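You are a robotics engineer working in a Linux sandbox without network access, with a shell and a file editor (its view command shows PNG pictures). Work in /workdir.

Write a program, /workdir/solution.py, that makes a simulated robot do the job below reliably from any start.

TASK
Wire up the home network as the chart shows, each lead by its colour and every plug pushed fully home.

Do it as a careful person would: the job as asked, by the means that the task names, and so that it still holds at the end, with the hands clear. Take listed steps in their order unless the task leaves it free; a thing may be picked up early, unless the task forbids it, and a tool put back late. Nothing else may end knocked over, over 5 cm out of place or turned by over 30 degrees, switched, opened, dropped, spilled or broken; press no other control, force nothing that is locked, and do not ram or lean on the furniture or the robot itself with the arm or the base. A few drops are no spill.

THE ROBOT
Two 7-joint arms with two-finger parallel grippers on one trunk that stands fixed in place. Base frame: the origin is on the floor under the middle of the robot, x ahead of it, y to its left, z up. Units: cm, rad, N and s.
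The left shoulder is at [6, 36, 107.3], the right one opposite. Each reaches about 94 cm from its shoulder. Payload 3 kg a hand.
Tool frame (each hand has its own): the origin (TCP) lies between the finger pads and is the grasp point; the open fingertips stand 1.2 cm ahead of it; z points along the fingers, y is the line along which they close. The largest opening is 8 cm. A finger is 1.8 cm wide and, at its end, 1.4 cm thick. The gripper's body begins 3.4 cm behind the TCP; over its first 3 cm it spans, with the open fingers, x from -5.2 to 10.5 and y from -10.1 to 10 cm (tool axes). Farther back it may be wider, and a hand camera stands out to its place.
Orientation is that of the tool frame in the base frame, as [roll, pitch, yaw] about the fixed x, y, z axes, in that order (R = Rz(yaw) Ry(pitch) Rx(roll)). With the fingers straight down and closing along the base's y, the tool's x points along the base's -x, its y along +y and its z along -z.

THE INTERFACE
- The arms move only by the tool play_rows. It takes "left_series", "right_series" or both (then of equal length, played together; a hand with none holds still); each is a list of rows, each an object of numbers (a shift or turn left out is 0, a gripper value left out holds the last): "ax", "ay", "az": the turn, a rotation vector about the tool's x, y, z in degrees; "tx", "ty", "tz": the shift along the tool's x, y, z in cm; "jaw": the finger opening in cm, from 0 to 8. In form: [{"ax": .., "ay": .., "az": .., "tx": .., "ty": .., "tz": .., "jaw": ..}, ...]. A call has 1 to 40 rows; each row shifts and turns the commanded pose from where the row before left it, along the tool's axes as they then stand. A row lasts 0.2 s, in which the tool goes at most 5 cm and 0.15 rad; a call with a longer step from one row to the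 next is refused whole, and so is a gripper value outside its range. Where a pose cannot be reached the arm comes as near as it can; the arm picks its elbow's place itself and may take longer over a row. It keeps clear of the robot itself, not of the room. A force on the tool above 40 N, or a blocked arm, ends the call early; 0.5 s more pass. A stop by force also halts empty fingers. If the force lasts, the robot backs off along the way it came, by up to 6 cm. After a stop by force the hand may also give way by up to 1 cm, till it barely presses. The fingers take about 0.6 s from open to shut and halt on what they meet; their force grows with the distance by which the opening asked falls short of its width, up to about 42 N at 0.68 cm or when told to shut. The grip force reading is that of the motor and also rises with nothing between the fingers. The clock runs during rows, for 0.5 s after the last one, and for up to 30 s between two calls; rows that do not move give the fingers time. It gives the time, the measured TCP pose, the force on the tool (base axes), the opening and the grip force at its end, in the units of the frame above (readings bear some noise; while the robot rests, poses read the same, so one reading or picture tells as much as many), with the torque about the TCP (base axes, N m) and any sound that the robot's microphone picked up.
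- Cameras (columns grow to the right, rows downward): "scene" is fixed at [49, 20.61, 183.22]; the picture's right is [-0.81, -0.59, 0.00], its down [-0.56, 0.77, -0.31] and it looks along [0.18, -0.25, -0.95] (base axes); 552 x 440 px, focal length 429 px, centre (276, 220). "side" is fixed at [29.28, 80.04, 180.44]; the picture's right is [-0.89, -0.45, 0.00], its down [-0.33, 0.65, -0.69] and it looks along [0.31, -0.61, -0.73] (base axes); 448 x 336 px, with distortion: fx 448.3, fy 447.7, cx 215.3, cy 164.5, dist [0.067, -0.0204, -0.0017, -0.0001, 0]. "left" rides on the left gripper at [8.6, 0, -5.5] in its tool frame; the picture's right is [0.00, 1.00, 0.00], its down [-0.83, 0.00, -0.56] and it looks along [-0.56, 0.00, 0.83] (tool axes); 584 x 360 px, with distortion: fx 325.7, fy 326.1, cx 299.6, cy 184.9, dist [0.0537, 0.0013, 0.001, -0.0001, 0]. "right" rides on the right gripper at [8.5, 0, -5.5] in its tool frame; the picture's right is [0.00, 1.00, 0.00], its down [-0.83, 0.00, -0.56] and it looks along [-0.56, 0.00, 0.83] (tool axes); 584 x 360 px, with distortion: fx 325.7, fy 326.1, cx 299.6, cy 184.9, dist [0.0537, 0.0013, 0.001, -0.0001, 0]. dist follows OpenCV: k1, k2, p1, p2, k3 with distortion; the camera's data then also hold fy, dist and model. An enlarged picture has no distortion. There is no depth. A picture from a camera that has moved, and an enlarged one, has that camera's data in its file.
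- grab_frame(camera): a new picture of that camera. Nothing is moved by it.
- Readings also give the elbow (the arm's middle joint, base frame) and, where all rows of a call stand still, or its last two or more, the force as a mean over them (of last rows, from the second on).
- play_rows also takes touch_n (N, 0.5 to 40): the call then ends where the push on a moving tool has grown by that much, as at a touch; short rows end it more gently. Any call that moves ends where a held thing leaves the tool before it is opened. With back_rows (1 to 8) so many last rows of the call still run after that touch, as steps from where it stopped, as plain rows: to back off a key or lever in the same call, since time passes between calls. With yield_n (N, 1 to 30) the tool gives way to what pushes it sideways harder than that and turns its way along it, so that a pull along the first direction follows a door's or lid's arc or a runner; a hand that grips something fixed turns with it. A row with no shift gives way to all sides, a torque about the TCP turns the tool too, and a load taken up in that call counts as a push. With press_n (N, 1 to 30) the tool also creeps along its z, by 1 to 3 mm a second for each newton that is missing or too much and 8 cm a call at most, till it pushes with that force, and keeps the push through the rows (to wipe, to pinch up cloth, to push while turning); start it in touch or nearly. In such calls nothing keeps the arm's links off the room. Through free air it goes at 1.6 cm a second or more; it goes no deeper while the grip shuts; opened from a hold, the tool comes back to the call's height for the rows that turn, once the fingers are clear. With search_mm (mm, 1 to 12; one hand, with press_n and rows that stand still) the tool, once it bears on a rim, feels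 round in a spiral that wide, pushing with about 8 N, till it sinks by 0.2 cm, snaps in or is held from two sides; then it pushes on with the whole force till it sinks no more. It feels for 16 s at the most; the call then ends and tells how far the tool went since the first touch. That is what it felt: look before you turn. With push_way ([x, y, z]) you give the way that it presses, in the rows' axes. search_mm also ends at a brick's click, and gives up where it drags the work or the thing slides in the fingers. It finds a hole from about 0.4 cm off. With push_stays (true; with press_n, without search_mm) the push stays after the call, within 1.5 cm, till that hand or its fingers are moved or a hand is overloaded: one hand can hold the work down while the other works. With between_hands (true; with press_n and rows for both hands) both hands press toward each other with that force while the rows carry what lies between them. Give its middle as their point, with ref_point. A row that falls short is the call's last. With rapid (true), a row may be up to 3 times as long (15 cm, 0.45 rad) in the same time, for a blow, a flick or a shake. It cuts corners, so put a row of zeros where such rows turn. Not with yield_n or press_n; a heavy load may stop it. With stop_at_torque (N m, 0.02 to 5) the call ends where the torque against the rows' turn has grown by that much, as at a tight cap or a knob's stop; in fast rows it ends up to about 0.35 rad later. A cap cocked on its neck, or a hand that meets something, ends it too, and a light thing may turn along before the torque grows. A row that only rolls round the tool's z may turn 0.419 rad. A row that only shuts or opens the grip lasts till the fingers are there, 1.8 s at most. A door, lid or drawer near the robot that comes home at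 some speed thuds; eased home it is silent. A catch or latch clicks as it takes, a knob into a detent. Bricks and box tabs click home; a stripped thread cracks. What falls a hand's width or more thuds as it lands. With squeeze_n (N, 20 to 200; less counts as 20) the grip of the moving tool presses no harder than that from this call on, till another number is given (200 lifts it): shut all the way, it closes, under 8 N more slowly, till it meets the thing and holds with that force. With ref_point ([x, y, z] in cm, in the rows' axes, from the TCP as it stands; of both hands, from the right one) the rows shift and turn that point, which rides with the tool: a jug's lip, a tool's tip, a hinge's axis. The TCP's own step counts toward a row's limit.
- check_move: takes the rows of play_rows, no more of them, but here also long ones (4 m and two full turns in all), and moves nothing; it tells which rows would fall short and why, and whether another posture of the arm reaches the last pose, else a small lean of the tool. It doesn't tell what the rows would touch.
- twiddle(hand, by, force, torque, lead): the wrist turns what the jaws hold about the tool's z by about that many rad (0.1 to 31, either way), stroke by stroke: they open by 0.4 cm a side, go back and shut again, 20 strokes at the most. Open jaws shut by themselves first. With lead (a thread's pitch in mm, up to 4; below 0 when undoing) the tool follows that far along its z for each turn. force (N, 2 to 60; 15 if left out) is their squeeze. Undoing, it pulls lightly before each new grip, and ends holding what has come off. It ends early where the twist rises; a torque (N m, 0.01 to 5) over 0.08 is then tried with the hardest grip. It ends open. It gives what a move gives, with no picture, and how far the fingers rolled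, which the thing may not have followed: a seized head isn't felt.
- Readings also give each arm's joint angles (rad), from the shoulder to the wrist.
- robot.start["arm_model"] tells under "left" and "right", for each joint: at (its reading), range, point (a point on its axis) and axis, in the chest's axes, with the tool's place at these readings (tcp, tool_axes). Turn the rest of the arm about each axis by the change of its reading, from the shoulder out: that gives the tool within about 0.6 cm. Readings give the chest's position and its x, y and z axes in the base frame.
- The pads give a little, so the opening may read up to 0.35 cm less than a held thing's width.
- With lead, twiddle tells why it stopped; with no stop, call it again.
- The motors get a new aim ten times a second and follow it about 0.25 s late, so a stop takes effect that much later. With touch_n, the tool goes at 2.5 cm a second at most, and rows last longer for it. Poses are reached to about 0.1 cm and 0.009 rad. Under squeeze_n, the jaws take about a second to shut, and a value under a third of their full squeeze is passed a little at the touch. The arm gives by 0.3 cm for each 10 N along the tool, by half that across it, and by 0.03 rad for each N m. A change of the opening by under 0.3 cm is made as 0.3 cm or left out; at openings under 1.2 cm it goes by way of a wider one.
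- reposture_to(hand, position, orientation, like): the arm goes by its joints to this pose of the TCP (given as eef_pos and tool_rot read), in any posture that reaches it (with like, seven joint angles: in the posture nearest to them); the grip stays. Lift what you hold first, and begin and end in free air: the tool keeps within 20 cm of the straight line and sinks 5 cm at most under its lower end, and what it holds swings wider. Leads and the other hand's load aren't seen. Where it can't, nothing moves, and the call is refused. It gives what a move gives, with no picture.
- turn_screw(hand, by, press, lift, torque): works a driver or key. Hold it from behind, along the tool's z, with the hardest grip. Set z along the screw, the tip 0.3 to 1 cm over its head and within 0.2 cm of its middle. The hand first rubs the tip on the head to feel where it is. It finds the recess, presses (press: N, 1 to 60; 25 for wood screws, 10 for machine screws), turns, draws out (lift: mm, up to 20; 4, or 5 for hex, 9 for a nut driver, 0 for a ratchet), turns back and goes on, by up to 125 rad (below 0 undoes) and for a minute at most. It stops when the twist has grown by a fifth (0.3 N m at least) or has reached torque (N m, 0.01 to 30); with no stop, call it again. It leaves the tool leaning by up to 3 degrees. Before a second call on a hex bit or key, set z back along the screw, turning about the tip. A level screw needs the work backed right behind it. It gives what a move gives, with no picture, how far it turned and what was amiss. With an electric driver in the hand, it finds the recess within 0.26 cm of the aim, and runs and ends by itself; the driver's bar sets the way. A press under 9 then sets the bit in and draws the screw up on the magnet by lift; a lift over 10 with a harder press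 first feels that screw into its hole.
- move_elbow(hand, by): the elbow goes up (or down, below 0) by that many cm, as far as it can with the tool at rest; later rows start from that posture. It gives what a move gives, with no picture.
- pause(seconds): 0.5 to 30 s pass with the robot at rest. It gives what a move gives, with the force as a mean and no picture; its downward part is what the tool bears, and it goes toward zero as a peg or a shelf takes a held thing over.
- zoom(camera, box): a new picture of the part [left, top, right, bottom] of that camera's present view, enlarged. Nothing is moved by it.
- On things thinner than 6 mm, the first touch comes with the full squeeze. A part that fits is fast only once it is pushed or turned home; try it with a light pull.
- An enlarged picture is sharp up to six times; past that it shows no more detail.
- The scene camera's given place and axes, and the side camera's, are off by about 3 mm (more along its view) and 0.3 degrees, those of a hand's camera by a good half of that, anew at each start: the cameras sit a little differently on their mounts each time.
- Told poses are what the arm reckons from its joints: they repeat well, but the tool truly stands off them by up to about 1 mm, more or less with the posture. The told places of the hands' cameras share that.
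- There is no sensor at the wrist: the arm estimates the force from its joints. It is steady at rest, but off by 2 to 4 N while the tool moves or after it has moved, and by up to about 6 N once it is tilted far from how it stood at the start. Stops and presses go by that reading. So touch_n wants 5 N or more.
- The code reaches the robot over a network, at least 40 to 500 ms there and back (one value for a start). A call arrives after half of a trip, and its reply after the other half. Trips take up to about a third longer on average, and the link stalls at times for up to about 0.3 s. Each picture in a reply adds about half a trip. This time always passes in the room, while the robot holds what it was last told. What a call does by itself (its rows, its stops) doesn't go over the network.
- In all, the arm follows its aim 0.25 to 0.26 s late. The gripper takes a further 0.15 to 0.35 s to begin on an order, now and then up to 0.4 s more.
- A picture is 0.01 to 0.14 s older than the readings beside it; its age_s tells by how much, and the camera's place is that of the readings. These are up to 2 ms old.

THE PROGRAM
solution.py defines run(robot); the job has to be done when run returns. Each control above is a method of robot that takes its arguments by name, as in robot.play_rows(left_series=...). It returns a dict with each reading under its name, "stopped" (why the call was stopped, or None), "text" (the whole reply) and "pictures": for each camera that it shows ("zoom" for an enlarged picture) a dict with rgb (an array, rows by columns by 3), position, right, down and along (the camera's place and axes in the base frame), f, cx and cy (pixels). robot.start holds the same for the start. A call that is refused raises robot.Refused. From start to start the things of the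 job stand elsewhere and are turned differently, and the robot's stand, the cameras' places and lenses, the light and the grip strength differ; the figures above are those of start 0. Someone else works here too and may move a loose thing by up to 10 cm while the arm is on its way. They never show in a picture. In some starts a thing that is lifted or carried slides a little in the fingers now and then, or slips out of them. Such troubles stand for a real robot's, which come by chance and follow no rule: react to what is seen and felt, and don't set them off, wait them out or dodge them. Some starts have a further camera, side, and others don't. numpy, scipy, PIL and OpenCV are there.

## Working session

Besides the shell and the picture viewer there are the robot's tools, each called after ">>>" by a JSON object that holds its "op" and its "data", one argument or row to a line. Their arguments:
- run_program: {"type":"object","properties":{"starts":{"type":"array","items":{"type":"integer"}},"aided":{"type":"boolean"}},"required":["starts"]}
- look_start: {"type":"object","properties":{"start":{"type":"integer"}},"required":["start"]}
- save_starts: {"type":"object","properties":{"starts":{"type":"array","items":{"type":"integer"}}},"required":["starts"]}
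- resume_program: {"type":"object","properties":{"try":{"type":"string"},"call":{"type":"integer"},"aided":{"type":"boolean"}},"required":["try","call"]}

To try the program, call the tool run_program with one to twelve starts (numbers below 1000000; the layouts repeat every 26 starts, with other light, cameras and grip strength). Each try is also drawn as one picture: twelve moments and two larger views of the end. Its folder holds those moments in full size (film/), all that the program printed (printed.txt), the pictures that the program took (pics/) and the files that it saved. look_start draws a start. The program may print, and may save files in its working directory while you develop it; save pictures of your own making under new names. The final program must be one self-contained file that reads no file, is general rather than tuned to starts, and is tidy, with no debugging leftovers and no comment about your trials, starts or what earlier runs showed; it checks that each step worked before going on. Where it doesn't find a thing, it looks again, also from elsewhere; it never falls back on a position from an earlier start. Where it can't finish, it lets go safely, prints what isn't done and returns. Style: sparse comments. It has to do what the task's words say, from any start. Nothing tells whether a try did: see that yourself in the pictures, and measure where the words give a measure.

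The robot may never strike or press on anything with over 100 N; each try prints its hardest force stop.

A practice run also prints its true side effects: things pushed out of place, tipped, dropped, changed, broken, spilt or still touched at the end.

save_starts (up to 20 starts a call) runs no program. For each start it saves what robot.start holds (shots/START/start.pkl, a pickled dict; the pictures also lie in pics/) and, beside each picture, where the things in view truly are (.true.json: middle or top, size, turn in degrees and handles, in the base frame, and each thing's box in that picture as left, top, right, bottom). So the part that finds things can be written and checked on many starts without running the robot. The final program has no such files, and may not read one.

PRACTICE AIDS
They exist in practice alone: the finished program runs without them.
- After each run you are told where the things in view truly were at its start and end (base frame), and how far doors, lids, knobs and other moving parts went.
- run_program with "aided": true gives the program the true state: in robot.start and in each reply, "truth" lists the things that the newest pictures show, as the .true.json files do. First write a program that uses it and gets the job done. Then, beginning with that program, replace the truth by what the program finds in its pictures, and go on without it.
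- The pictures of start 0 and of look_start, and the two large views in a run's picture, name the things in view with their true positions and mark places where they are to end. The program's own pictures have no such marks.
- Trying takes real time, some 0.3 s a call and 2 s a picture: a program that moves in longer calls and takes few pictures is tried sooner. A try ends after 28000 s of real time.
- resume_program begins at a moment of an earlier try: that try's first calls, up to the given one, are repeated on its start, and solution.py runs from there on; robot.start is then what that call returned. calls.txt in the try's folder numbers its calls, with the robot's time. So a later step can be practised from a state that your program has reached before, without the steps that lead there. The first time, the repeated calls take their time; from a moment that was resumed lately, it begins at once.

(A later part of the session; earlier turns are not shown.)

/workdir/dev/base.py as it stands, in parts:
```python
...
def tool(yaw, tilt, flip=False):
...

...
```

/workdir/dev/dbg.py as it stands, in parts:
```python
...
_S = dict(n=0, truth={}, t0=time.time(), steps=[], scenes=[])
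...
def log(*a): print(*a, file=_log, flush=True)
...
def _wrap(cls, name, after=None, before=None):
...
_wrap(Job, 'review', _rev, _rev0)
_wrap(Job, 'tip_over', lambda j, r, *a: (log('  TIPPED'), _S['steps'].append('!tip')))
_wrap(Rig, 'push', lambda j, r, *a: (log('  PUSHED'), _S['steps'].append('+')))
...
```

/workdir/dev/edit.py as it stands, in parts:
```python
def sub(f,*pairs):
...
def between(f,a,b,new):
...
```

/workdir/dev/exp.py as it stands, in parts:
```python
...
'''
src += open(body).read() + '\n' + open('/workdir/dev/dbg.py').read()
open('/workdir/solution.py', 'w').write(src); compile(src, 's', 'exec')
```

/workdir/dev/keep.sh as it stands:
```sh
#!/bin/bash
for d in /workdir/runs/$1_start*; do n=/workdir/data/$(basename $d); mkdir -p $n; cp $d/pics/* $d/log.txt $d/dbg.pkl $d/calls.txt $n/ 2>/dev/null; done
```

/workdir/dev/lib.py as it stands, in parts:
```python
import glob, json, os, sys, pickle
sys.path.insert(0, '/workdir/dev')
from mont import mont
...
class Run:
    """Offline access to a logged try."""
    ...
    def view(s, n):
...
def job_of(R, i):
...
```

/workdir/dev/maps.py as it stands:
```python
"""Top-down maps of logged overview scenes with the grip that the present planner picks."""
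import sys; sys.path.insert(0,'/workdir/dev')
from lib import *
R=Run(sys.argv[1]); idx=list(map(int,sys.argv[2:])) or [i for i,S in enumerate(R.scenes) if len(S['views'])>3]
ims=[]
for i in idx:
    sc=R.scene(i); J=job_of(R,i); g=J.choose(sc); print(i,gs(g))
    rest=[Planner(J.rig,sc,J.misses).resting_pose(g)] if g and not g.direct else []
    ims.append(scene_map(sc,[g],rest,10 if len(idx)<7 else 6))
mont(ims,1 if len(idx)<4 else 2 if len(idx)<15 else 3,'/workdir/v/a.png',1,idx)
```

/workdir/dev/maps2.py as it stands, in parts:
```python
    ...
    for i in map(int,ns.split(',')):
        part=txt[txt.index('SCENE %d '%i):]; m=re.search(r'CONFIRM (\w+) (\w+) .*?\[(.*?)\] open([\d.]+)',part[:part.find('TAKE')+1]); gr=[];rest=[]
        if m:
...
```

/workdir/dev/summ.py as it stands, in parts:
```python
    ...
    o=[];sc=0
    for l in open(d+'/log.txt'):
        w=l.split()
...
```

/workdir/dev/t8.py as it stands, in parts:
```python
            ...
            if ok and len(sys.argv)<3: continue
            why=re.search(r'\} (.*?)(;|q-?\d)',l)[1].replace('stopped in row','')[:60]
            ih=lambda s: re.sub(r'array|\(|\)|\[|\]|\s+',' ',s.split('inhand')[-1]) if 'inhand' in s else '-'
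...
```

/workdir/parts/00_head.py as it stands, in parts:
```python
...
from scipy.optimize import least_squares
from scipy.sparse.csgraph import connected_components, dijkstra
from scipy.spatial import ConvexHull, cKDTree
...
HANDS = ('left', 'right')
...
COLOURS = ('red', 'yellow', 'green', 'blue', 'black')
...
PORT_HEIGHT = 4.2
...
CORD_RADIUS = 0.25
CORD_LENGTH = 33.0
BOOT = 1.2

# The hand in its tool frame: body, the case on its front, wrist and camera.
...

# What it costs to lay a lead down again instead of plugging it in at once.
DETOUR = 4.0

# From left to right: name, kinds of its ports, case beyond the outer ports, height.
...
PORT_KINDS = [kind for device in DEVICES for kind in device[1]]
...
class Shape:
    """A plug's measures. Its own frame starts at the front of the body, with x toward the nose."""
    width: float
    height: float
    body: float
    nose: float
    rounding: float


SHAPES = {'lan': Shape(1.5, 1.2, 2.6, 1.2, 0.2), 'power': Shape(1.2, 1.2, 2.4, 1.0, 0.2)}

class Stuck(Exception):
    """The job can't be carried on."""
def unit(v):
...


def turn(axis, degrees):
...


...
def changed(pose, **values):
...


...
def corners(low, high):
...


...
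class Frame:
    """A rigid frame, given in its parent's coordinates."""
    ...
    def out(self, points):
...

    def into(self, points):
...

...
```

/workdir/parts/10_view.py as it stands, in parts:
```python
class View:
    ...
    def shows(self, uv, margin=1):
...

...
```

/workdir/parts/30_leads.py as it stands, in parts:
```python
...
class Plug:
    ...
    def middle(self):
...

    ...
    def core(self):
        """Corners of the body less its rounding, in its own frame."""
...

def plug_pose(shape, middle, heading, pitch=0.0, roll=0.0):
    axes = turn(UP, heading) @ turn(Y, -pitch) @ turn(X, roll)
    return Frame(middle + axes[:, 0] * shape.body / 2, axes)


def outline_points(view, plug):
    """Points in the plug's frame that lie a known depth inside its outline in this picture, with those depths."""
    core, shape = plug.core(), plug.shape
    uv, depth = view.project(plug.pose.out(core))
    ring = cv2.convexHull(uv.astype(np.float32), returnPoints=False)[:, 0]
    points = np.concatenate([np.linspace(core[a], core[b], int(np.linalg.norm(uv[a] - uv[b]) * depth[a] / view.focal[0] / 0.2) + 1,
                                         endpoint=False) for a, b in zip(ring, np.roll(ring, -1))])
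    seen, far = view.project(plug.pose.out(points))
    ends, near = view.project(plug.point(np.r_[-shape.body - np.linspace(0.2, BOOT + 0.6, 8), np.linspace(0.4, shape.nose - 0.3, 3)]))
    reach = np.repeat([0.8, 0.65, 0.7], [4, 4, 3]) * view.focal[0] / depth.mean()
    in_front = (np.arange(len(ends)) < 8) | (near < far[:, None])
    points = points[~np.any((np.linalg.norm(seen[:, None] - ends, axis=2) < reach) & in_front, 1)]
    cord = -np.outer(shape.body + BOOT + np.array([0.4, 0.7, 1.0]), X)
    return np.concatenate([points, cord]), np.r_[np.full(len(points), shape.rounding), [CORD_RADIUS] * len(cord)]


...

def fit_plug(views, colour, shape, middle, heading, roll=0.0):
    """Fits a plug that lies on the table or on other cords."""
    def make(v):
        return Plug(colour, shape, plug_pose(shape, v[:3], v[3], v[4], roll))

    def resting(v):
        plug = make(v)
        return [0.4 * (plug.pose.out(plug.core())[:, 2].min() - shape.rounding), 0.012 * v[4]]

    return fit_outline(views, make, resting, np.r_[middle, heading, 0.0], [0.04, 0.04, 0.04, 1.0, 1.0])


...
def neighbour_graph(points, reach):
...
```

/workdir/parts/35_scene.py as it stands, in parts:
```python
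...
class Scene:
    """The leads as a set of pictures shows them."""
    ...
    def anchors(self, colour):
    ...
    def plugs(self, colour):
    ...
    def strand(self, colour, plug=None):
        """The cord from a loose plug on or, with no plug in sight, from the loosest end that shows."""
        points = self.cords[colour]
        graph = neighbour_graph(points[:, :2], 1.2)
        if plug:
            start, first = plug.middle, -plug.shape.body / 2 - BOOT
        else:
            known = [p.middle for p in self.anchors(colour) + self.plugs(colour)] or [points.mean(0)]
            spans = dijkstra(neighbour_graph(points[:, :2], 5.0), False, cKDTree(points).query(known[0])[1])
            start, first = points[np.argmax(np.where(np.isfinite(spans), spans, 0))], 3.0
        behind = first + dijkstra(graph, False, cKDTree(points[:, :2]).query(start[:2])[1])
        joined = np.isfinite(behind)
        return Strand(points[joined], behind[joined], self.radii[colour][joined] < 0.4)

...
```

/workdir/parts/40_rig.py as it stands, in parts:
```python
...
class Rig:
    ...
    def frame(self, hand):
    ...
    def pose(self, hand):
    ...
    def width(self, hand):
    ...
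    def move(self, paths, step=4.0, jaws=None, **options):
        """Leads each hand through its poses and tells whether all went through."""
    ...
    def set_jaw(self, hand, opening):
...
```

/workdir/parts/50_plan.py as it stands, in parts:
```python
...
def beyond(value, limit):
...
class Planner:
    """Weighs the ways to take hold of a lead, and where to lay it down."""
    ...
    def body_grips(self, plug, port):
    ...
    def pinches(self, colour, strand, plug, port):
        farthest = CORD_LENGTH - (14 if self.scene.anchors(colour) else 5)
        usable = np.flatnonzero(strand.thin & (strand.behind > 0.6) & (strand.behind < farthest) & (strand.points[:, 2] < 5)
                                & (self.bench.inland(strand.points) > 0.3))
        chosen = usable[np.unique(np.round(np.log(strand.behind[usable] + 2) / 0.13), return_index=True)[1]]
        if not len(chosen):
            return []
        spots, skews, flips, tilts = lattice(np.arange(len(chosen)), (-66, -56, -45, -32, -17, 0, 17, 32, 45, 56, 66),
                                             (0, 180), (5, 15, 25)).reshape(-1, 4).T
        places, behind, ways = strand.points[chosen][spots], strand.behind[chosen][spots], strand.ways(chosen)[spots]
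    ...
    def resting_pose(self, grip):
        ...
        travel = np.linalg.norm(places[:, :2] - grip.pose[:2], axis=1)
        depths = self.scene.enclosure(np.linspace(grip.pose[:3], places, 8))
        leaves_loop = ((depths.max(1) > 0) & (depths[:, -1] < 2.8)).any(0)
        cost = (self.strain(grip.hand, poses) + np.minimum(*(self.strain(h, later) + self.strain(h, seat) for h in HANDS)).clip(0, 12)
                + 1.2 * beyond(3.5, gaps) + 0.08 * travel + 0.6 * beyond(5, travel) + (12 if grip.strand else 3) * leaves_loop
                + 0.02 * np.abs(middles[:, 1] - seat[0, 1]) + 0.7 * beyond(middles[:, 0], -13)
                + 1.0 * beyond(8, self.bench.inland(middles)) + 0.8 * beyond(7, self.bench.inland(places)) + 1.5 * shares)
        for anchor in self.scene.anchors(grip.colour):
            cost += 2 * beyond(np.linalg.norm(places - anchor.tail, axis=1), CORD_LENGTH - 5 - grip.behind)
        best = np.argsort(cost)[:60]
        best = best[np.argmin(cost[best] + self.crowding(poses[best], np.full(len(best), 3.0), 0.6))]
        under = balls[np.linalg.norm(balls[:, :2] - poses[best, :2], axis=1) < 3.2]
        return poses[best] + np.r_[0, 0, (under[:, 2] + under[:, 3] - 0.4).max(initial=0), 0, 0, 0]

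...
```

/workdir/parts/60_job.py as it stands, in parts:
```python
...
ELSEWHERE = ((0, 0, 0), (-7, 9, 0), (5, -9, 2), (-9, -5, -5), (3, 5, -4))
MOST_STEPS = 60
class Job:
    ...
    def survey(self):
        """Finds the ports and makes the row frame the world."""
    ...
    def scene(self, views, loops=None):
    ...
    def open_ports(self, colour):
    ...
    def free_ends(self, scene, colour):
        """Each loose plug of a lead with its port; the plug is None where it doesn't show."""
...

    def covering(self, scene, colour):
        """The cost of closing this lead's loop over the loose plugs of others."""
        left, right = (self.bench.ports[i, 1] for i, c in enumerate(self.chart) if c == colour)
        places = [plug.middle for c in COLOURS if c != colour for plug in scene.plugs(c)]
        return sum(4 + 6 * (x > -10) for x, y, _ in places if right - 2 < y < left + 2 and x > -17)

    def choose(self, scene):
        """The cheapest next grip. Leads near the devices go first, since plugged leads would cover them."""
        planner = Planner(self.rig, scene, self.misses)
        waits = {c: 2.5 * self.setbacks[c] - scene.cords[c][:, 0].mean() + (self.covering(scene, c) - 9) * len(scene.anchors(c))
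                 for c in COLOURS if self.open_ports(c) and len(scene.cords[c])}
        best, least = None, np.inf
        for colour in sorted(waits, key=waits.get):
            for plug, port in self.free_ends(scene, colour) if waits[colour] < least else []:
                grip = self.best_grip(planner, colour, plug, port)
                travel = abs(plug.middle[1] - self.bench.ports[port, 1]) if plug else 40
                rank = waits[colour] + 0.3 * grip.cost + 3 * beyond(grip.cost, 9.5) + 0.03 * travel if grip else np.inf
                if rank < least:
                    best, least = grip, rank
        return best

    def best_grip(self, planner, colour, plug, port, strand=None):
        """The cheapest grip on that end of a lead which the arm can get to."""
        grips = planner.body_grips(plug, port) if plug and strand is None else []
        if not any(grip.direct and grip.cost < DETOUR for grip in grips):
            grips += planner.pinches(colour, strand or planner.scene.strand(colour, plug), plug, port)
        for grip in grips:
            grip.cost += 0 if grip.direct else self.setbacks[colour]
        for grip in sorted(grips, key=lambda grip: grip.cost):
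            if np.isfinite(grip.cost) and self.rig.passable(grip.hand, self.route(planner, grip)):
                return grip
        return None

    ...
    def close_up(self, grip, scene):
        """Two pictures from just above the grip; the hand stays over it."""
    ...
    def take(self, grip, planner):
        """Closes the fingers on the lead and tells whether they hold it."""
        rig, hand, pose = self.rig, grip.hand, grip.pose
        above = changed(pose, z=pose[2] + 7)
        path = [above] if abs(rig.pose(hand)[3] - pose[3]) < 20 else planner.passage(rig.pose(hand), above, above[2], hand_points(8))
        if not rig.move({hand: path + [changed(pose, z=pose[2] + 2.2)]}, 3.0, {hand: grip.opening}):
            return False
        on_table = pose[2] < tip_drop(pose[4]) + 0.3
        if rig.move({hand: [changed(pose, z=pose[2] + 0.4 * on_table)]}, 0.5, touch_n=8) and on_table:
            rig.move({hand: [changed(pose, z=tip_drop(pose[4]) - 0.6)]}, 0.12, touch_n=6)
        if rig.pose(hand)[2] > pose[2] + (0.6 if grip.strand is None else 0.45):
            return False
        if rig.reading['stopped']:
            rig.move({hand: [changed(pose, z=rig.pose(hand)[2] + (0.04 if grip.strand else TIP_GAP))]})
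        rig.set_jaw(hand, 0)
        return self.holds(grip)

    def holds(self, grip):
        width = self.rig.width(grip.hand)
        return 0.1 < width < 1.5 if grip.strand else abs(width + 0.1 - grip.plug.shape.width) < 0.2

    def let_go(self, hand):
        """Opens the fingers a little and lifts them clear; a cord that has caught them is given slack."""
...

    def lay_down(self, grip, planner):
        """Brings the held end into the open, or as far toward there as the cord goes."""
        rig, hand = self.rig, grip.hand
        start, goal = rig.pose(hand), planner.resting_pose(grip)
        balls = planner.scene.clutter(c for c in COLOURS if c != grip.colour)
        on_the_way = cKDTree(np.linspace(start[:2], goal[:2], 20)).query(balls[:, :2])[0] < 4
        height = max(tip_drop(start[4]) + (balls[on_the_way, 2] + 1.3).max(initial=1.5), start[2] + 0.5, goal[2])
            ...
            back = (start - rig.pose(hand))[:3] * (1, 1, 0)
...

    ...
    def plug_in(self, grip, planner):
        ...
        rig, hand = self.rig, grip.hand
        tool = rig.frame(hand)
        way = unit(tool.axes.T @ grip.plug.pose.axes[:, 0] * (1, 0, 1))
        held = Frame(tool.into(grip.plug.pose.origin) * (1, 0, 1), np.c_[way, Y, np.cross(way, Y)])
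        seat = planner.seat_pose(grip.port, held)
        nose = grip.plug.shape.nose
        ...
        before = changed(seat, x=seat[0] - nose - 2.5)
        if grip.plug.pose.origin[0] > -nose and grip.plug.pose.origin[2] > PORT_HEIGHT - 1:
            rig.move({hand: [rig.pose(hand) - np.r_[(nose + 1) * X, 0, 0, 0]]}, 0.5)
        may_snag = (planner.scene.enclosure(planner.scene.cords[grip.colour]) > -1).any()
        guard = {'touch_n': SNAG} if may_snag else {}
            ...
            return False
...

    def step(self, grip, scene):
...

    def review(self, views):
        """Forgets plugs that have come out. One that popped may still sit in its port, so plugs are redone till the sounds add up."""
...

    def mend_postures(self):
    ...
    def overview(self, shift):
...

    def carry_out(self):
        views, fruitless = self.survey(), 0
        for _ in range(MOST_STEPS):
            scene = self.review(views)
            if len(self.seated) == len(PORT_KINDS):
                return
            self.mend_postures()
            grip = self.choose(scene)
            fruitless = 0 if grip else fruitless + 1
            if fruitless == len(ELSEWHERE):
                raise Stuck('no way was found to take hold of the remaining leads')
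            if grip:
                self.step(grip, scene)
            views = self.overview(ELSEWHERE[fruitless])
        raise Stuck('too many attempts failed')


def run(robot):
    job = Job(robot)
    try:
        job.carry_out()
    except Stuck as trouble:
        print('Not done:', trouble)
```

View /workdir/v/a.png

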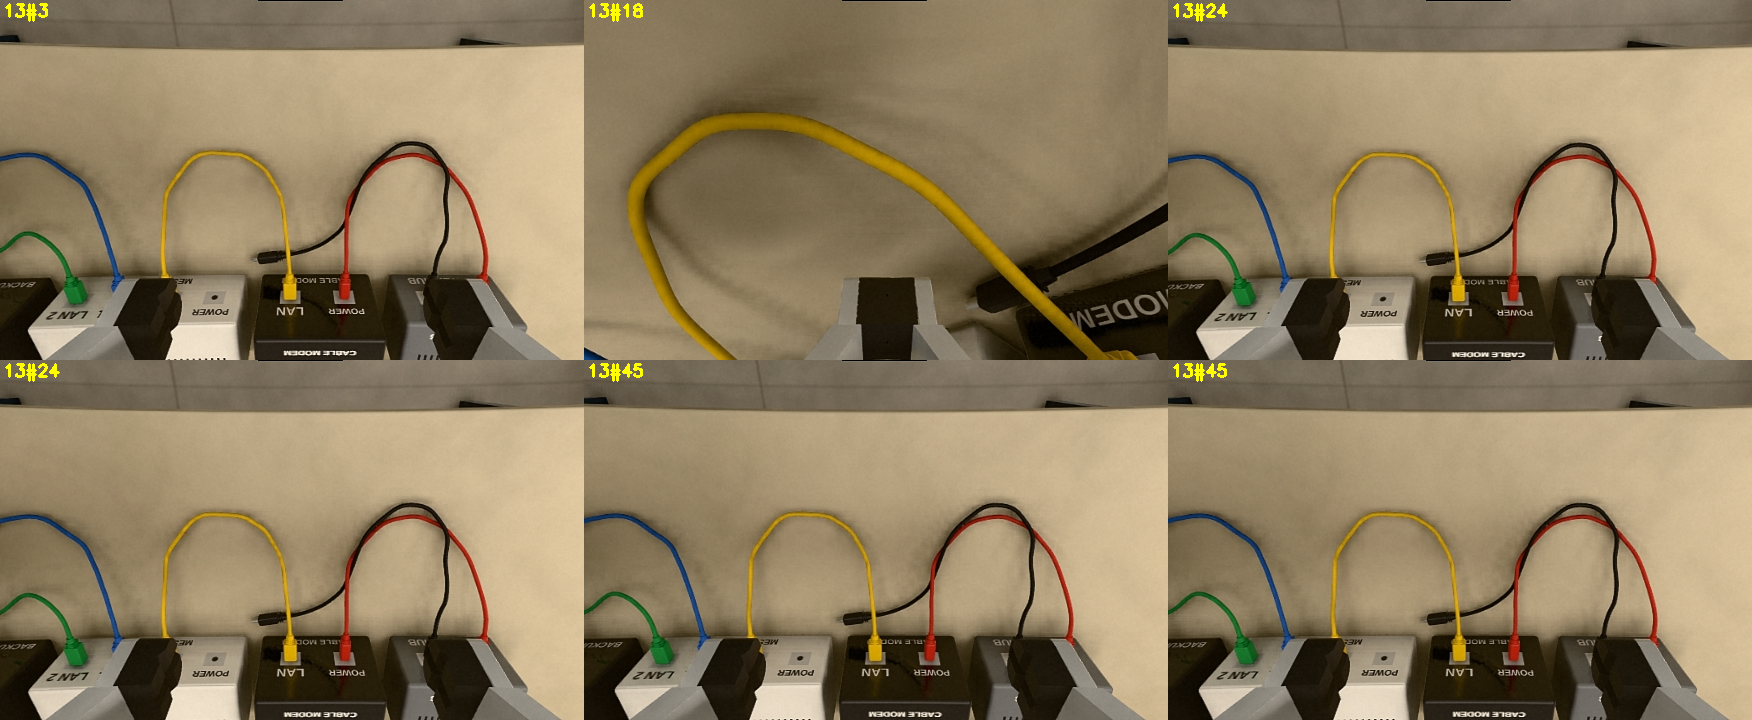

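```bash
cd /workdir; cp -r parts dev/parts_014; cat > dev/cmp.py <<'E'
"""Present planner's choice against the logged one, over all overview scenes of the given runs."""
import sys,re; sys.path.insert(0,'/workdir/dev')
from lib import *
for d in sys.argv[1:]:
    R=Run(d); txt=open(R.d+'/log.txt').read(); out=[]
    for i,S in enumerate(R.scenes):
        if len(S['views'])<4 or len(S['seated'])==10: continue
        part=txt[txt.index('SCENE %d '%i):]; m=re.search(r'CHOOSE (None|(\w+) (\w+) port(\d) \w+ cost([\d.]+))',part)
        if not m: continue
        g=job_of(R,i).choose(R.scene(i))
        new=g and '%s%s%d'%(g.colour[:3],'' if g.direct else '~' if g.strand else '=',g.port)
        old=m[2] and '%s%s%s'%(m[2][:3],{'direct':'','pinch':'~','body':'='}[m[3]],m[4])
        if new!=old or (g and abs(g.cost-float(m[5]))>1.5): out.append('%d:%s(%s)->%s(%s)'%(i,old,m[5],new,g and '%.1f b%.0f'%(g.cost,g.behind)))
    print(d[5:],' '.join(out),flush=True)
E
python3 - <<'E'
import sys; sys.path.insert(0,'dev')
from edit import *
sub('00_head.py','import connected_components, dijkstra','import connected_components, dijkstra, minimum_spanning_tree')
sub('35_scene.py',"""        graph = neighbour_graph(points[:, :2], 1.2)
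""","""        graph = neighbour_graph(points[:, :2], 1.2).maximum(minimum_spanning_tree(neighbour_graph(points[:, :2], 5.0)))
""","""            spans = dijkstra(neighbour_graph(points[:, :2], 5.0), False, cKDTree(points).query(known[0])[1])
""","""            spans = dijkstra(graph, False, cKDTree(points).query(known[0])[1])
""",'''"""The cord from a loose plug on or, with no plug in sight, from the loosest end that shows."""''','''"""The cord, across hidden stretches, from a loose plug on or else from the loosest end that shows."""''')
sub('50_plan.py',"farthest = CORD_LENGTH - (14 if self.scene.anchors(colour) else 5)","farthest = CORD_LENGTH - (11 if self.scene.anchors(colour) else 5)",
"""            cost += 2 * beyond(np.linalg.norm(places - anchor.tail, axis=1), CORD_LENGTH - 5 - grip.behind)
""","""            slack = max(CORD_LENGTH - 5 - grip.behind, np.linalg.norm(grip.pose[:3] - anchor.tail))
            cost += 2 * beyond(np.linalg.norm(places - anchor.tail, axis=1), slack)
""")
between('60_job.py','    def covering(','    def best_grip(','''    def covering(self, scene, colour):
        """The cost of closing this lead's loop over the loose plugs of others."""
        left, right = (self.bench.ports[i, 1] for i, c in enumerate(self.chart) if c == colour)
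        places = [plug.middle for c in COLOURS if c != colour for plug in scene.plugs(c)]
        return sum(4 + 4 * beyond(x, -11) for x, y, _ in places if right - 2 < y < left + 2 and x > -17)

    def choose(self, scene):
        """The cheapest next grip. What lies near the devices goes first, since plugged leads would cover it."""
        planner = Planner(self.rig, scene, self.misses)
        ends = []
        for colour in COLOURS:
            for plug, port in self.free_ends(scene, colour) if len(scene.cords[colour]) else []:
                wait = 2.5 * self.setbacks[colour] - scene.cords[colour][:, 0].mean()
                wait += self.covering(scene, colour) - 9 if scene.anchors(colour) else 0
                wait += 0.03 * abs(plug.middle[1] - self.bench.ports[port, 1]) - 2.5 * beyond(plug.middle[0], -7) if plug else 1.2
                ends.append((wait, colour, plug, port))
        best, least = None, np.inf
        for wait, *end in sorted(ends, key=lambda end: end[0]):
            grip = self.best_grip(planner, *end) if wait < least else None
            rank = wait + 0.3 * grip.cost + 3 * beyond(grip.cost, 9.5) if grip else np.inf
            if rank < least:
                best, least = grip, rank
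        return best

''')
sub('60_job.py','''        width = self.rig.width(grip.hand)
        return 0.1 < width < 1.5 if grip.strand else abs(width + 0.1 - grip.plug.shape.width) < 0.2
''','''        low, high = CORD_SPAN if grip.strand else grip.plug.shape.span
        return low < self.rig.width(grip.hand) < high
''')
sub('00_head.py','''    """A plug's measures. Its own frame starts at the front of the body, with x toward the nose."""''','''    """A plug's measures. Its own frame starts at the front of the body, with x toward the nose.

    span bounds what the jaws read on a good hold; a power plug fits at any roll, so it may be held by its corners.
    """''','''    rounding: float
''','''    rounding: float
    span: tuple
''',"Shape(1.5, 1.2, 2.6, 1.2, 0.2)","Shape(1.5, 1.2, 2.6, 1.2, 0.2, (1.2, 1.6))","Shape(1.2, 1.2, 2.4, 1.0, 0.2)","Shape(1.2, 1.2, 2.4, 1.0, 0.2, (0.9, 1.58))",
"CORD_LENGTH = 33.0\n","CORD_LENGTH = 33.0\nCORD_SPAN = (0.1, 1.5)\n")
E
sed -n 1,6p dev/lib.py; python3 dev/build.py dev/dbg.py; (python3 dev/cmp.py data/014_start{13,0,12,14,15,16} > v/c1.txt 2>&1 &  python3 dev/cmp.py data/014_start{17,18,19,20,22,23} > v/c2.txt 2>&1; wait); cat v/c1.txt v/c2.txt
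```

```text
import glob, json, os, sys, pickle
sys.path.insert(0, '/workdir/dev')
from mont import mont
exec(''.join(open(f).read() for f in sorted(glob.glob('/workdir/parts/*.py'))))
np.set_printoptions(precision=2, suppress=True, linewidth=200)
def pic(f):
1505 lines
014_start13 2:gre~7(7.0)->yel~5(7.2 b2) 4:gre7(1.5)->yel~5(7.2 b2) 8:bla~1(6.7)->yel~5(7.1 b3) 10:red0(1.5)->yel~5(6.9 b2) 16:bla1(1.4)->bla~4(11.3 b23) 26:yel~3(7.3)->bla~4(20.8 b21) 28:yel3(1.5)->bla~4(21.2 b20) 30:None(None)->bla~4(21.9 b20) 31:None(None)->bla~4(22.0 b20) 32:bla~4(25.8)->bla~4(21.3 b20) 34:bla~4(26.1)->bla~4(22.8 b20) 37:None(None)->bla~4(23.8 b20) 38:bla~4(26.6)->bla~4(23.4 b20) 40:bla~4(28.2)->bla~4(24.9 b20) 42:None(None)->bla~4(26.0 b21) 44:None(None)->bla~4(26.2 b20) 46:None(None)->bla~4(25.7 b20)
014_start0 8:red2(1.5)->yel5(3.3 b0)
014_start12 2:bla4(1.8)->red~2(6.9 b6) 6:blu6(1.5)->bla~1(9.9 b9) 8:blu8(4.3)->bla~1(9.8 b9) 10:yel5(2.0)->bla~1(10.2 b17)
014_start14 0:bla1(1.5)->yel~5(8.3 b8) 4:bla~4(5.7)->yel~3(7.1 b2) 8:gre7(1.4)->yel~3(6.8 b3) 20:blu~8(8.0)->blu~6(7.9 b8)
014_start15 0:blu~6(7.9)->red~0(11.4 b14) 2:red~2(11.2)->red~0(11.4 b14) 4:gre9(1.5)->red0(1.4 b0) 8:yel3(1.6)->red0(1.4 b0) 10:yel~5(6.1)->red~0(7.1 b2) 12:yel~5(6.9)->red~0(7.1 b3) 14:yel5(1.5)->red~0(7.2 b2) 16:red2(2.1)->red~0(8.1 b4)
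014_start16 2:red~2(6.4)->blu~6(8.3 b8) 4:blu~6(8.3)->blu=8(6.3 b0) 6:red~2(10.0)->blu8(3.1 b0) 8:red2(1.4)->blu8(3.2 b0) 10:gre7(1.5)->blu8(3.0 b0)
014_start17 
014_start18 
014_start19 
014_start20 10:blu~8(5.8)->gre9(1.4 b0) 22:bla1(1.6)->blu~8(8.1 b9) 26:blu8(23.6)->blu~8(8.0 b9)
014_start22 0:red~0(7.5)->red~2(8.9 b12) 2:red0(1.5)->red~2(8.6 b4) 4:red~2(7.1)->bla~1(6.9 b2) 41:red~2(12.0)->blu~8(10.3 b17) 43:red2(1.4)->blu~8(10.5 b17) 45:blu=8(18.3)->blu~8(10.2 b17)
014_start23 2:yel5(3.5)->yel3(1.9 b0) 6:blu~6(7.1)->red~2(10.1 b17) 8:red0(1.7)->red~2(9.6 b16) 16:blu6(1.4)->bla~1(7.4 b11) 26:gre7(18.0)->gre~7(7.3 b10)
```

```bash
cd /workdir; python3 - <<'E'
import sys; sys.path.insert(0,'dev')
from edit import *
sub('60_job.py',"""        if grip.plug.pose.origin[0] > -nose and grip.plug.pose.origin[2] > PORT_HEIGHT - 1:
            rig.move({hand: [rig.pose(hand) - np.r_[(nose + 1) * X, 0, 0, 0]]}, 0.5)
""","",
"""        rig.set_jaw(hand, 0)
        return self.holds(grip)
""","""        rig.set_jaw(hand, 0)
        if not grip.strand and grip.plug.in_a_port and self.holds(grip):
            rig.move({hand: [rig.pose(hand) - np.r_[2.5 * X, 0, 0, 0]]}, 0.3)
        return self.holds(grip)
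""",'''"""Closes the fingers on the lead and tells whether they hold it."""''','''"""Closes the fingers on the lead, draws it out if it sits in a port, and tells whether they hold it."""''',
"""        tool = rig.frame(hand)
        way = unit(tool.axes.T @ grip.plug.pose.axes[:, 0] * (1, 0, 1))
        held = Frame(tool.into(grip.plug.pose.origin) * (1, 0, 1), np.c_[way, Y, np.cross(way, Y)])
""","""        way = unit(tool.axes.T @ grip.plug.pose.axes[:, 0] * (1, 0, 1))
        held = Frame(tool.into(grip.plug.pose.origin) * (1, 0, 1), np.c_[way, Y, np.cross(way, Y)])
""")
E
cp dev/parts_014/60_job.py /tmp/x.py; python3 - <<'E'
import sys; sys.path.insert(0,'/workdir/dev')
from edit import *
# keep take as it was; drawing out is a step of its own
sub('60_job.py',"""        if not grip.strand and grip.plug.in_a_port and self.holds(grip):
            rig.move({hand: [rig.pose(hand) - np.r_[2.5 * X, 0, 0, 0]]}, 0.3)
""","",'''"""Closes the fingers on the lead, draws it out if it sits in a port, and tells whether they hold it."""''','''"""Closes the fingers on the lead and tells whether they hold it."""''',
"""        way = unit(tool.axes.T""","""        tool = rig.frame(hand)
        way = unit(tool.axes.T""",
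"""        may_snag = (planner""","""        self.draw_out(grip)
        may_snag = (planner""",
'''    def lay_down(self, grip, planner):''','''    def draw_out(self, grip):
        """Pulls the held plug straight back if it sits in a port."""
        if not grip.strand and np.linalg.norm(self.bench.ports - grip.plug.pose.origin, axis=1).min() < 1.5:
            self.rig.move({grip.hand: [self.rig.pose(grip.hand) - np.r_[2.5 * X, 0, 0, 0]]}, 0.3)

    def lay_down(self, grip, planner):''',
'''    def review(self, views):''','''    def make_room(self, scene):
        """Unplugs the finished lead that hangs nearest to a loose plug; it is plugged in again once that is out of the way."""
        ends = [plug.middle for colour in COLOURS for plug in scene.plugs(colour)]
        ports = [port for port in self.seated - self.redone if not self.open_ports(self.chart[port])]
        if not ends or not ports:
            return
        port = min(ports, key=lambda port: np.linalg.norm(ends - scene.seated[port].tail, axis=1).min())
        self.redone.add(port)
        planner = Planner(self.rig, Scene(scene.views, self.bench, self.chart, self.seated - {port}), self.misses)
        grip = min(planner.body_grips(scene.seated[port], port), key=lambda grip: grip.cost)
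        if np.isfinite(grip.cost):
            self.seated.remove(port)
            self.close_up(grip, scene)
            if self.take(grip, planner):
                self.draw_out(grip)
                self.lay_down(grip, planner)
            self.let_go(grip.hand)

    def review(self, views):''')
between('60_job.py','    def carry_out(',None,'''    def carry_out(self):
        views, poor_rounds = self.survey(), 0
        for _ in range(MOST_STEPS):
            scene = self.review(views)
            if len(self.seated) == len(PORT_KINDS):
                return
            self.mend_postures()
            grip = self.choose(scene)
            poor_rounds = 0 if grip and grip.cost < DESPERATE else poor_rounds + 1
            if poor_rounds > 10 and not grip:
                raise Stuck('no way was found to take hold of the remaining leads')
            if poor_rounds % 4 == 3:
                self.make_room(scene)
            elif grip:
                self.step(grip, scene)
            views = self.overview(ELSEWHERE[poor_rounds % len(ELSEWHERE)])
        raise Stuck('too many attempts failed')

    def give_up(self, trouble):
        """Says what is left, sets down whatever is held and takes the hands away."""
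        print(f'Not done, because {trouble}. Ports still to be plugged, counted from the left:',
              ', '.join(str(port + 1) for port in range(len(PORT_KINDS)) if port not in self.seated))
        for hand in HANDS:
            if self.bench and self.rig.pose(hand)[2] < 13:
                if self.rig.width(hand) < 2:
                    self.rig.move({hand: [changed(self.rig.pose(hand), z=2)]}, 0.5, touch_n=6)
                self.let_go(hand)


def run(robot):
    job = Job(robot)
    try:
        job.carry_out()
    except (Stuck, robot.Refused) as trouble:
        job.give_up(trouble)
''')
sub('00_head.py',"""# What it costs to lay a lead down again instead of plugging it in at once.
DETOUR = 4.0
""","""# What it costs to lay a lead down again instead of plugging it in at once, and a cost that promises little.
DETOUR = 4.0
DESPERATE = 20.0
""")
sub('30_leads.py',"def plug_pose(shape, middle, heading, pitch=0.0, roll=0.0):","def plug_pose(shape, middle, heading, pitch=0.0):"," @ turn(X, roll)","",
"middle, heading, roll=0.0):","middle, heading):","v[4], roll))","v[4]))",
"""    points = np.concatenate([np.linspace(core[a], core[b], int(np.linalg.norm(uv[a] - uv[b]) * depth[a] / view.focal[0] / 0.2) + 1,
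                                         endpoint=False) for a, b in zip(ring, np.roll(ring, -1))])
""","""    lengths = np.linalg.norm(uv[ring] - uv[np.roll(ring, -1)], axis=1) * depth[ring] / view.focal[0]
    points = np.concatenate([np.linspace(core[a], core[b], int(length / 0.2) + 1, endpoint=False)
                             for a, b, length in zip(ring, np.roll(ring, -1), lengths.clip(0, 5))])
""")
sub('/workdir/dev/dbg.py',"_wrap(Job, 'tip_over'","_wrap(Job, 'make_room', lambda j, r, *a: (log('  MADEROOM', j.redone), _S['steps'].append(' ROOM')))\n_wrap(Job, 'tip_over'")
E
cat > dev/x5.py <<'E'
def experiment(job):
    job.survey = lambda: job.overview(ELSEWHERE[0])
    job.rig.robot.start = dict(job.rig.robot.start, **{h + '_joint angles': q for h, q in job.rig.postures.items()})
    job.make_room(job.scene(job.survey()))
    job.carry_out()
E
python3 dev/exp.py 014_start13 30 dev/x5.py; cat parts/10_view.py parts/25_chart.py
```

```text
class View:
    """A picture with its camera model and the masks of the leads' colours."""

    def __init__(self, picture, world, tint=None):
        self.rgb = np.asarray(picture['rgb'], np.float32)
        axes = Rotation.from_matrix(np.array([picture[k] for k in ('right', 'down', 'along')]).T).as_matrix()
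        self.pose = world.inverse() @ Frame(picture['position'], axes)
        self.focal = np.array([picture['f'], picture.get('fy', picture['f'])])
        self.centre = np.array([picture['cx'], picture['cy']]) - 0.5
        self.dist = np.array(picture.get('dist', np.zeros(5)), float)
        self.size = np.array(self.rgb.shape[1::-1])
        self.tint = self.main_tint() if tint is None else tint
        self.masks = self.classify()
        self.blind = np.zeros(self.rgb.shape[:2], bool)
        self.murky = self.blind.copy()
        self.depths = {}

    def main_tint(self):
        """The commonest colour among the brighter pixels, which is the table's."""
        pixels = cv2.blur(self.rgb, (5, 5))[::4, ::4].reshape(-1, 3) + 1
        pixels = pixels[(pixels.mean(1) > 0.5 * np.median(pixels)) & (pixels.max(1) < 254)]
        chroma = np.log(pixels[:, ::2] / pixels[:, 1:2])
        tree = cKDTree(chroma)
        mode = chroma[::10][np.argmax(tree.query_ball_point(chroma[::10], 0.035, return_length=True))]
        tint = np.median(pixels[tree.query_ball_point(mode, 0.05)], 0)
        return tint / tint.mean()

    def classify(self):
        flat = cv2.GaussianBlur(self.rgb, (0, 0), 0.5) / self.tint.astype(np.float32)
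        high, low = flat.max(2), flat.min(2)
        saturation = (high - low) / (high + 8)
        hue = cv2.cvtColor(flat / 400, cv2.COLOR_RGB2HSV)[..., 0]
        grey = flat.mean(2)
        self.plain = (saturation < 0.11) & (grey > 0.45 * np.percentile(grey, 70))
        weight = cv2.resize(self.plain.astype(np.float32), None, fx=0.125, fy=0.125, interpolation=cv2.INTER_AREA)
        total = cv2.resize(grey * self.plain, None, fx=0.125, fy=0.125, interpolation=cv2.INTER_AREA)
        total, weight = (sum(k * cv2.GaussianBlur(a, (0, 0), s) for k, s in ((1, 2), (0.01, 20))) for a in (total, weight))
        light = cv2.resize((total + 1e-6 * np.median(grey)) / (weight + 1e-6), tuple(self.size))
        self.value = high / light
        chroma = high - low
        masks = {}
        for colour, (first, last, least_saturation, least_value) in SHADES.items():
            fitting = ((hue - first) % 360 < last - first) & (self.value > least_value)
            vivid = fitting & (saturation > least_saturation) & (chroma > 0.22 * light)
            nearby = cv2.dilate(cv2.blur(chroma * vivid, (3, 3)), np.ones((31, 31), np.uint8))
            sheen = fitting & (saturation > 0.25) & (chroma > 0.7 * nearby) & (nearby > 0.22 * light)
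            masks[colour] = vivid | sheen
        coloured = cv2.dilate(np.any(list(masks.values()), 0).astype(np.uint8), np.ones((3, 3), np.uint8))
        bluish = flat[..., 2] > 1.15 * flat[..., 0]
        shadow = (cv2.dilate(coloured, np.ones((25, 25), np.uint8)) > 0) & (flat @ np.float32([1, 1, -1]) > 0.34 * light)
        masks['black'] = (grey < np.where(bluish, 0.65, 0.42) * light) & (chroma < 0.3 * light) & (coloured == 0) & ~shadow
        return masks

    def project(self, points):
        """Pixel places and depths of points; those behind the camera land far outside."""
        local = self.pose.into(points)
        depth = local[..., 2]
        x, y = (np.clip(local[..., k] / np.maximum(depth, 1e-3), -3, 3) for k in (0, 1))
        if self.dist.any():
            k1, k2, p1, p2, k3 = self.dist[:5]
            r2 = np.minimum(x * x + y * y, 2)
            gain = 1 + r2 * (k1 + r2 * (k2 + r2 * k3))
            x, y = (x * gain + 2 * p1 * x * y + p2 * (r2 + 2 * x * x),
                    y * gain + 2 * p2 * x * y + p1 * (r2 + 2 * y * y))
        return np.stack([x, y], -1) * self.focal + self.centre, depth

    def rays(self, uv):
        ideal = (np.asarray(uv, float) - self.centre) / self.focal
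        flat = ideal.reshape(-1, 1, 2)
        if self.dist.any() and len(flat):
            flat = cv2.undistortPoints(flat, np.eye(3), self.dist)
        local = np.concatenate([flat.reshape(ideal.shape), np.ones(ideal.shape[:-1] + (1,))], -1)
        return local @ self.pose.axes.T

    def meet(self, uv, axis, level):
        """Where the pixels' rays meet the plane at that level of an axis."""
        rays = self.rays(uv)
        return self.pose.origin + rays * ((level - self.pose.origin[axis]) / rays[..., axis])[..., None]

    def shows(self, uv, margin=1):
        return np.all((uv >= margin) & (uv <= self.size - 1 - margin), -1)

    def cover(self, points, margin=0):
        """The mask of a convex body's outline."""
        mask = np.zeros(self.rgb.shape[:2], np.uint8)
        uv, depth = self.project(points)
        if (depth > 1).sum() > 2:
            cv2.fillConvexPoly(mask, cv2.convexHull(np.round(uv[depth > 1]).astype(np.int32)), 1)
        return (cv2.dilate(mask, disc(margin)) if margin else mask) > 0

    def mark_fingers(self, tool, opening):
        self.blind[:4] = True
        for box in finger_boxes(opening):
            self.blind |= self.cover(tool.out(corners(*box)), 6)

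    def unknown(self, colour):
        return self.blind | self.murky if colour == 'black' else self.blind

    def depth_map(self, colour):
        """Signed distance in pixels into a lead's mask, bridged where other cords cross it, and where that is unsure."""
        if colour not in self.depths:
            scale = self.focal[0] / self.pose.origin[2]
            own = (self.masks[colour] & ~self.unknown(colour)).astype(np.uint8)
            others = np.any([m for c, m in self.masks.items() if c != colour], 0) & ~self.murky
            others |= np.any([self.masks[c] for c in COLOURS[:4] if c != colour], 0)
            others = cv2.dilate(others.astype(np.uint8), disc(2))
            own = cv2.morphologyEx(own, cv2.MORPH_CLOSE, disc(1))
            own |= cv2.morphologyEx(own, cv2.MORPH_CLOSE, disc(0.55 * scale)) & others
            own = ndimage.binary_fill_holes(own) & (cv2.morphologyEx(own, cv2.MORPH_CLOSE, disc(0.3 * scale)) > 0)
            inner, outer = (cv2.distanceTransform(m.astype(np.uint8), cv2.DIST_L2, 0) for m in (own, ~own))
            signed = cv2.GaussianBlur(np.where(own, inner - 0.5, 0.5 - np.minimum(outer, 500)), (0, 0), 0.6)
            self.depths[colour] = signed, self.unknown(colour).astype(np.float32), (others & ~own).astype(np.float32)
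        return self.depths[colour]

    def inside(self, colour, points):
        """How deep points lie in a lead's outline in cm, whether they can be seen, and whether a cord hides them."""
        signed, unknown, others = self.depth_map(colour)
        uv, depth = self.project(points)
        seen = (sample(unknown, uv, 1.0) < 0.1) & (depth > 1)
        return sample(signed, uv, -20.0) * depth / self.focal[0], seen, sample(others, uv) > 0.5




def read_chart(view, bench):
    """The colours of the chart's plug symbols from left to right, or None if they can't be read."""
    behind = view.meet(lattice(*map(np.arange, view.size[::-1]))[..., ::-1], 0, DEVICE_DEPTH + 15)
    board = (behind[..., 2] > 6) & (np.abs(behind[..., 1] - bench.middle[1]) < 55) & ~view.blind
    grey = view.rgb.mean(2)
    paper = cv2.morphologyEx(grey, cv2.MORPH_CLOSE, disc(10))
    inks = {c: view.masks[c] & board for c in COLOURS[:4]}
    coloured = cv2.dilate(np.any(list(inks.values()), 0).astype(np.uint8), disc(2))
    inks['black'] = (grey < 0.45 * paper) & board & (coloured == 0)
    bulk = {c: cv2.GaussianBlur(ink.astype(np.float32), (0, 0), 2.5) for c, ink in inks.items()}
    spots = [spot[::-1] for c in COLOURS[:4] for spot in peaks(bulk[c])[:5]]
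    lines = [symbols_between(a, b, bulk) for a, b in itertools.combinations(spots, 2) if np.linalg.norm(a - b) > 80]
    symbols = max(lines, key=lambda line: sum(strength for strength, _, _ in line), default=[])
    if len(symbols) < len(PORT_KINDS) or min(strength for strength, _, _ in symbols) < 0.4:
        return None
    chart = [colour for _, _, colour in sorted(symbols, key=lambda symbol: -heading_of(view.rays(symbol[1])))]
    return chart if len(set(zip(chart, PORT_KINDS))) == len(COLOURS) else None


def symbols_between(a, b, bulk):
    """Strength, place and colour of each colour's two strongest blots on the line through two places."""
    track = np.linspace(a - 0.3 * (b - a), b + 0.3 * (b - a), int(1.6 * np.linalg.norm(b - a)))
    profiles = {colour: sample(bulk[colour], track) for colour in COLOURS}
    return [(profiles[colour][i], track[i], colour) for colour in COLOURS for i, in peaks(profiles[colour])[:2]]


def peaks(values, apart=8):
    """Places of the local maxima, the highest first."""
    places = np.argwhere((values == ndimage.maximum_filter(values, apart + 1)) & (values > 0.1))
    kept = []
    for place in places[np.argsort(-values[tuple(places.T)])]:
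        if all(np.linalg.norm(place - other) > apart for other in kept):
            kept.append(place)
    return kept
```

>>> {"op": "resume_program", "data": {
  "try": "014_start13",
  "call": 428,
  "aided": true
}}

```text
start 13: the program ran to its end; ended at 962 s after 156 calls; force stops 0; side effects: none; picture: runs/016_start13/film.png
truly, at the start (base frame, cm): red lead middle [62.9, 12.1, 74.3]; red plug middle [64.9, 31.0, 74.6], turned 0.0 degrees; red plug middle [63.7, -6.9, 74.6], turned 179.0 degrees; black lead middle [67.4, 16.3, 74.3]; black plug middle [69.9, 35.6, 74.6], turned 9.0 degrees; black plug middle [71.2, -2.7, 74.6], turned -179.0 degrees; yellow lead middle [73.1, 10.0, 74.3]; yellow plug middle [74.3, 29.4, 74.6], turned 2.0 degrees; yellow plug middle [75.5, -9.2, 74.6], turned -178.0 degrees; blue lead middle [59.5, -21.3, 74.3]; blue plug middle [55.7, -2.2, 74.6], turned 17.0 degrees; blue plug middle [67.2, -39.1, 74.6], turned -163.0 degrees; green lead middle [72.4, -28.0, 74.3]; green plug middle [67.5, -8.9, 74.6], turned 1.0 degrees; green plug middle [68.4, -47.5, 74.6], turned -179.0 degrees
truly, at the end (base frame, cm): red lead middle [66.8, 24.4, 76.0]; red plug middle [76.6, 32.3, 78.2], turned -90.0 degrees; red plug middle [76.6, 16.7, 78.1], turned -90.0 degrees; black lead middle [67.1, 14.4, 76.6]; black plug middle [76.6, 26.7, 78.2], turned -90.0 degrees; black plug middle [76.5, 1.4, 78.3], turned -91.0 degrees; yellow lead middle [66.6, 3.3, 76.1]; yellow plug middle [76.8, 10.3, 78.3], turned -91.0 degrees; yellow plug middle [76.8, -3.9, 78.2], turned -90.0 degrees; blue lead middle [66.7, -17.3, 76.1]; blue plug middle [76.8, -9.1, 78.2], turned -89.0 degrees; blue plug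 middle [76.8, -25.5, 78.2], turned -90.0 degrees; green lead middle [71.0, -27.9, 76.0]; green plug middle [76.8, -14.2, 78.2], turned -91.0 degrees; green plug middle [76.8, -39.5, 78.2], turned -90.0 degrees
 ROOM ? yel3 bla~ bla~ bla4 real 448
```

```bash
cd /workdir; dev/keep.sh 016; grep -v -E "^ +#[0-9]+ t[0-9]+ r" data/016_start13/log.txt | sed -E 's/ +/ /g; s/array//g; s/stopped in row//' | cut -c1-190 | grep -E "SCENE|near|CHOOSE|CONFIRM|REST|TAKE|ROOM|pop|force changed|PLUGIN" | head -50; python3 dev/maps.py data/016_start13
```

```text
SCENE 0 #3 r13 [0, 1, 2, 3, 5, 6, 7, 8, 9] bla(-3,-25,0.6 h-76 p-4 m0.04) 
 near 1 #12 r20 [0, 1, 2, 5, 6, 7, 8, 9] yel(-1,-22,4.2 h1 p0 m0.02) bla(-3,-25,0.7 h-79 p-2 m0.04) 
 TAKE True
 #18 t737 l 10 [ -4.65 -21.93 4.93 -0.07 20. -0.02] w 1.4 F [ 1. -3. 0.] pop q0.6,0.8,-0.2
 REST [-14. -21.98 2.04 0. 20. 0. ]
 MADEROOM {3}
SCENE 2 #25 r78 [0, 1, 2, 5, 6, 7, 8, 9] yel(-13,-21,0.5 h46 p0 m0.03) bla(-3,-25,0.6 h-79 p-0 m0.03) 
 CHOOSE black pinch port4 left cost21.4 [-17.8 -10.2 1.3 -70.9 5. ] open1.6 behind20.3 flip0
 near 3 #35 r86 [0, 1, 2, 5, 6, 7, 8, 9] yel(-13,-21,0.6 h49 p2 m0.02) 
 near 4 #40 r93 [0, 1, 2, 5, 6, 7, 8, 9] yel(-13,-21,0.6 h46 p2 m0.02) bla(-3,-25,0.6 h-79 p-1 m0.01) 
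 CONFIRM None
SCENE 5 #45 r107 [0, 1, 2, 5, 6, 7, 8, 9] yel(-13,-21,0.5 h46 p1 m0.03) bla(-3,-25,0.5 h-79 p-1 m0.03) 
 CHOOSE yellow direct port3 left cost1.5 [-13.9 -21.5 1.5 46.3 16.1] open3.1 behind0.0 flip0
 near 6 #56 r115 [0, 1, 2, 5, 6, 7, 8, 9] yel(-13,-21,0.5 h47 p1 m0.02) bla(-3,-25,0.6 h-82 p1 m0.03) 
 CONFIRM yellow direct port3 left cost1.5 [-14. -21.3 1.5 46.9 15.6] open3.1 behind0.0 flip0
 TAKE True
 PLUGIN True
SCENE 7 #73 r172 [0, 1, 2, 3, 5, 6, 7, 8, 9] bla(-3,-25,0.6 h-75 p-6 m0.04) 
 CHOOSE black pinch port4 left cost22.3 [-17.8 -10.2 1.3 -76.1 5. ] open1.6 behind20.4 flip0
 near 8 #83 r179 [0, 1, 2, 3, 5, 6, 7, 8, 9] 
 CONFIRM black pinch port4 left cost23.6 [-17.9 -10.6 1.3 -71.6 5. ] open1.6 behind20.0 flip0
 TAKE True
 REST [-17. -0.13 1.87 -64.93 5. 0. ]
SCENE 9 #98 r258 [0, 1, 2, 3, 5, 6, 7, 8, 9] bla(-8,-18,0.4 h-70 p-1 m0.04) 
 CHOOSE black pinch port4 left cost11.2 [-18.7 -2.7 1.3 -84.8 5. ] open1.6 behind17.0 flip0
 near 10 #108 r266 [0, 1, 2, 3, 5, 6, 7, 8, 9] 
 CONFIRM black pinch port4 left cost11.8 [-18.7 -3.8 1.3 -74.6 5. ] open1.6 behind16.0 flip0
 TAKE True
 REST [-12. 6.74 1.87 -71.85 5. 0. ]
SCENE 11 #123 r342 [0, 1, 2, 3, 5, 6, 7, 8, 9] bla(-15,-8,0.8 h-113 p-7 m0.05) 
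 CHOOSE black direct port4 left cost1.5 [ -14.9 -7.5 1.7 -112.9 13.4] open2.8 behind0.0 flip0
 near 12 #133 r350 [0, 1, 2, 3, 5, 6, 7, 8, 9] bla(-16,-9,0.9 h-112 p-3 m0.04) 
 CONFIRM black direct port4 left cost1.4 [ -15.2 -7.7 1.8 -112.2 12. ] open2.8 behind0.0 flip0
 TAKE True
 PLUGIN True
SCENE 13 #149 r448 [0, 1, 2, 3, 4, 5, 6, 7, 8, 9] 
0 black pinch port4 left cost21.5 [-17.8 -10.3   1.3 -73.7   5. ] open1.6 behind20.3 flip0
2 black pinch port4 left cost21.4 [-17.8 -10.2   1.3 -70.9   5. ] open1.6 behind20.3 flip0
5 yellow direct port3 left cost1.5 [-13.9 -21.5   1.5  46.3  16.1] open3.1 behind0.0 flip0
7 black pinch port4 left cost22.3 [-17.8 -10.2   1.3 -76.1   5. ] open1.6 behind20.4 flip0
9 black pinch port4 left cost11.2 [-18.7  -2.7   1.3 -84.8   5. ] open1.6 behind17.0 flip0
11 black direct port4 left cost1.5 [ -14.9   -7.5    1.7 -112.9   13.4] open2.8 behind0.0 flip0
13 None
```

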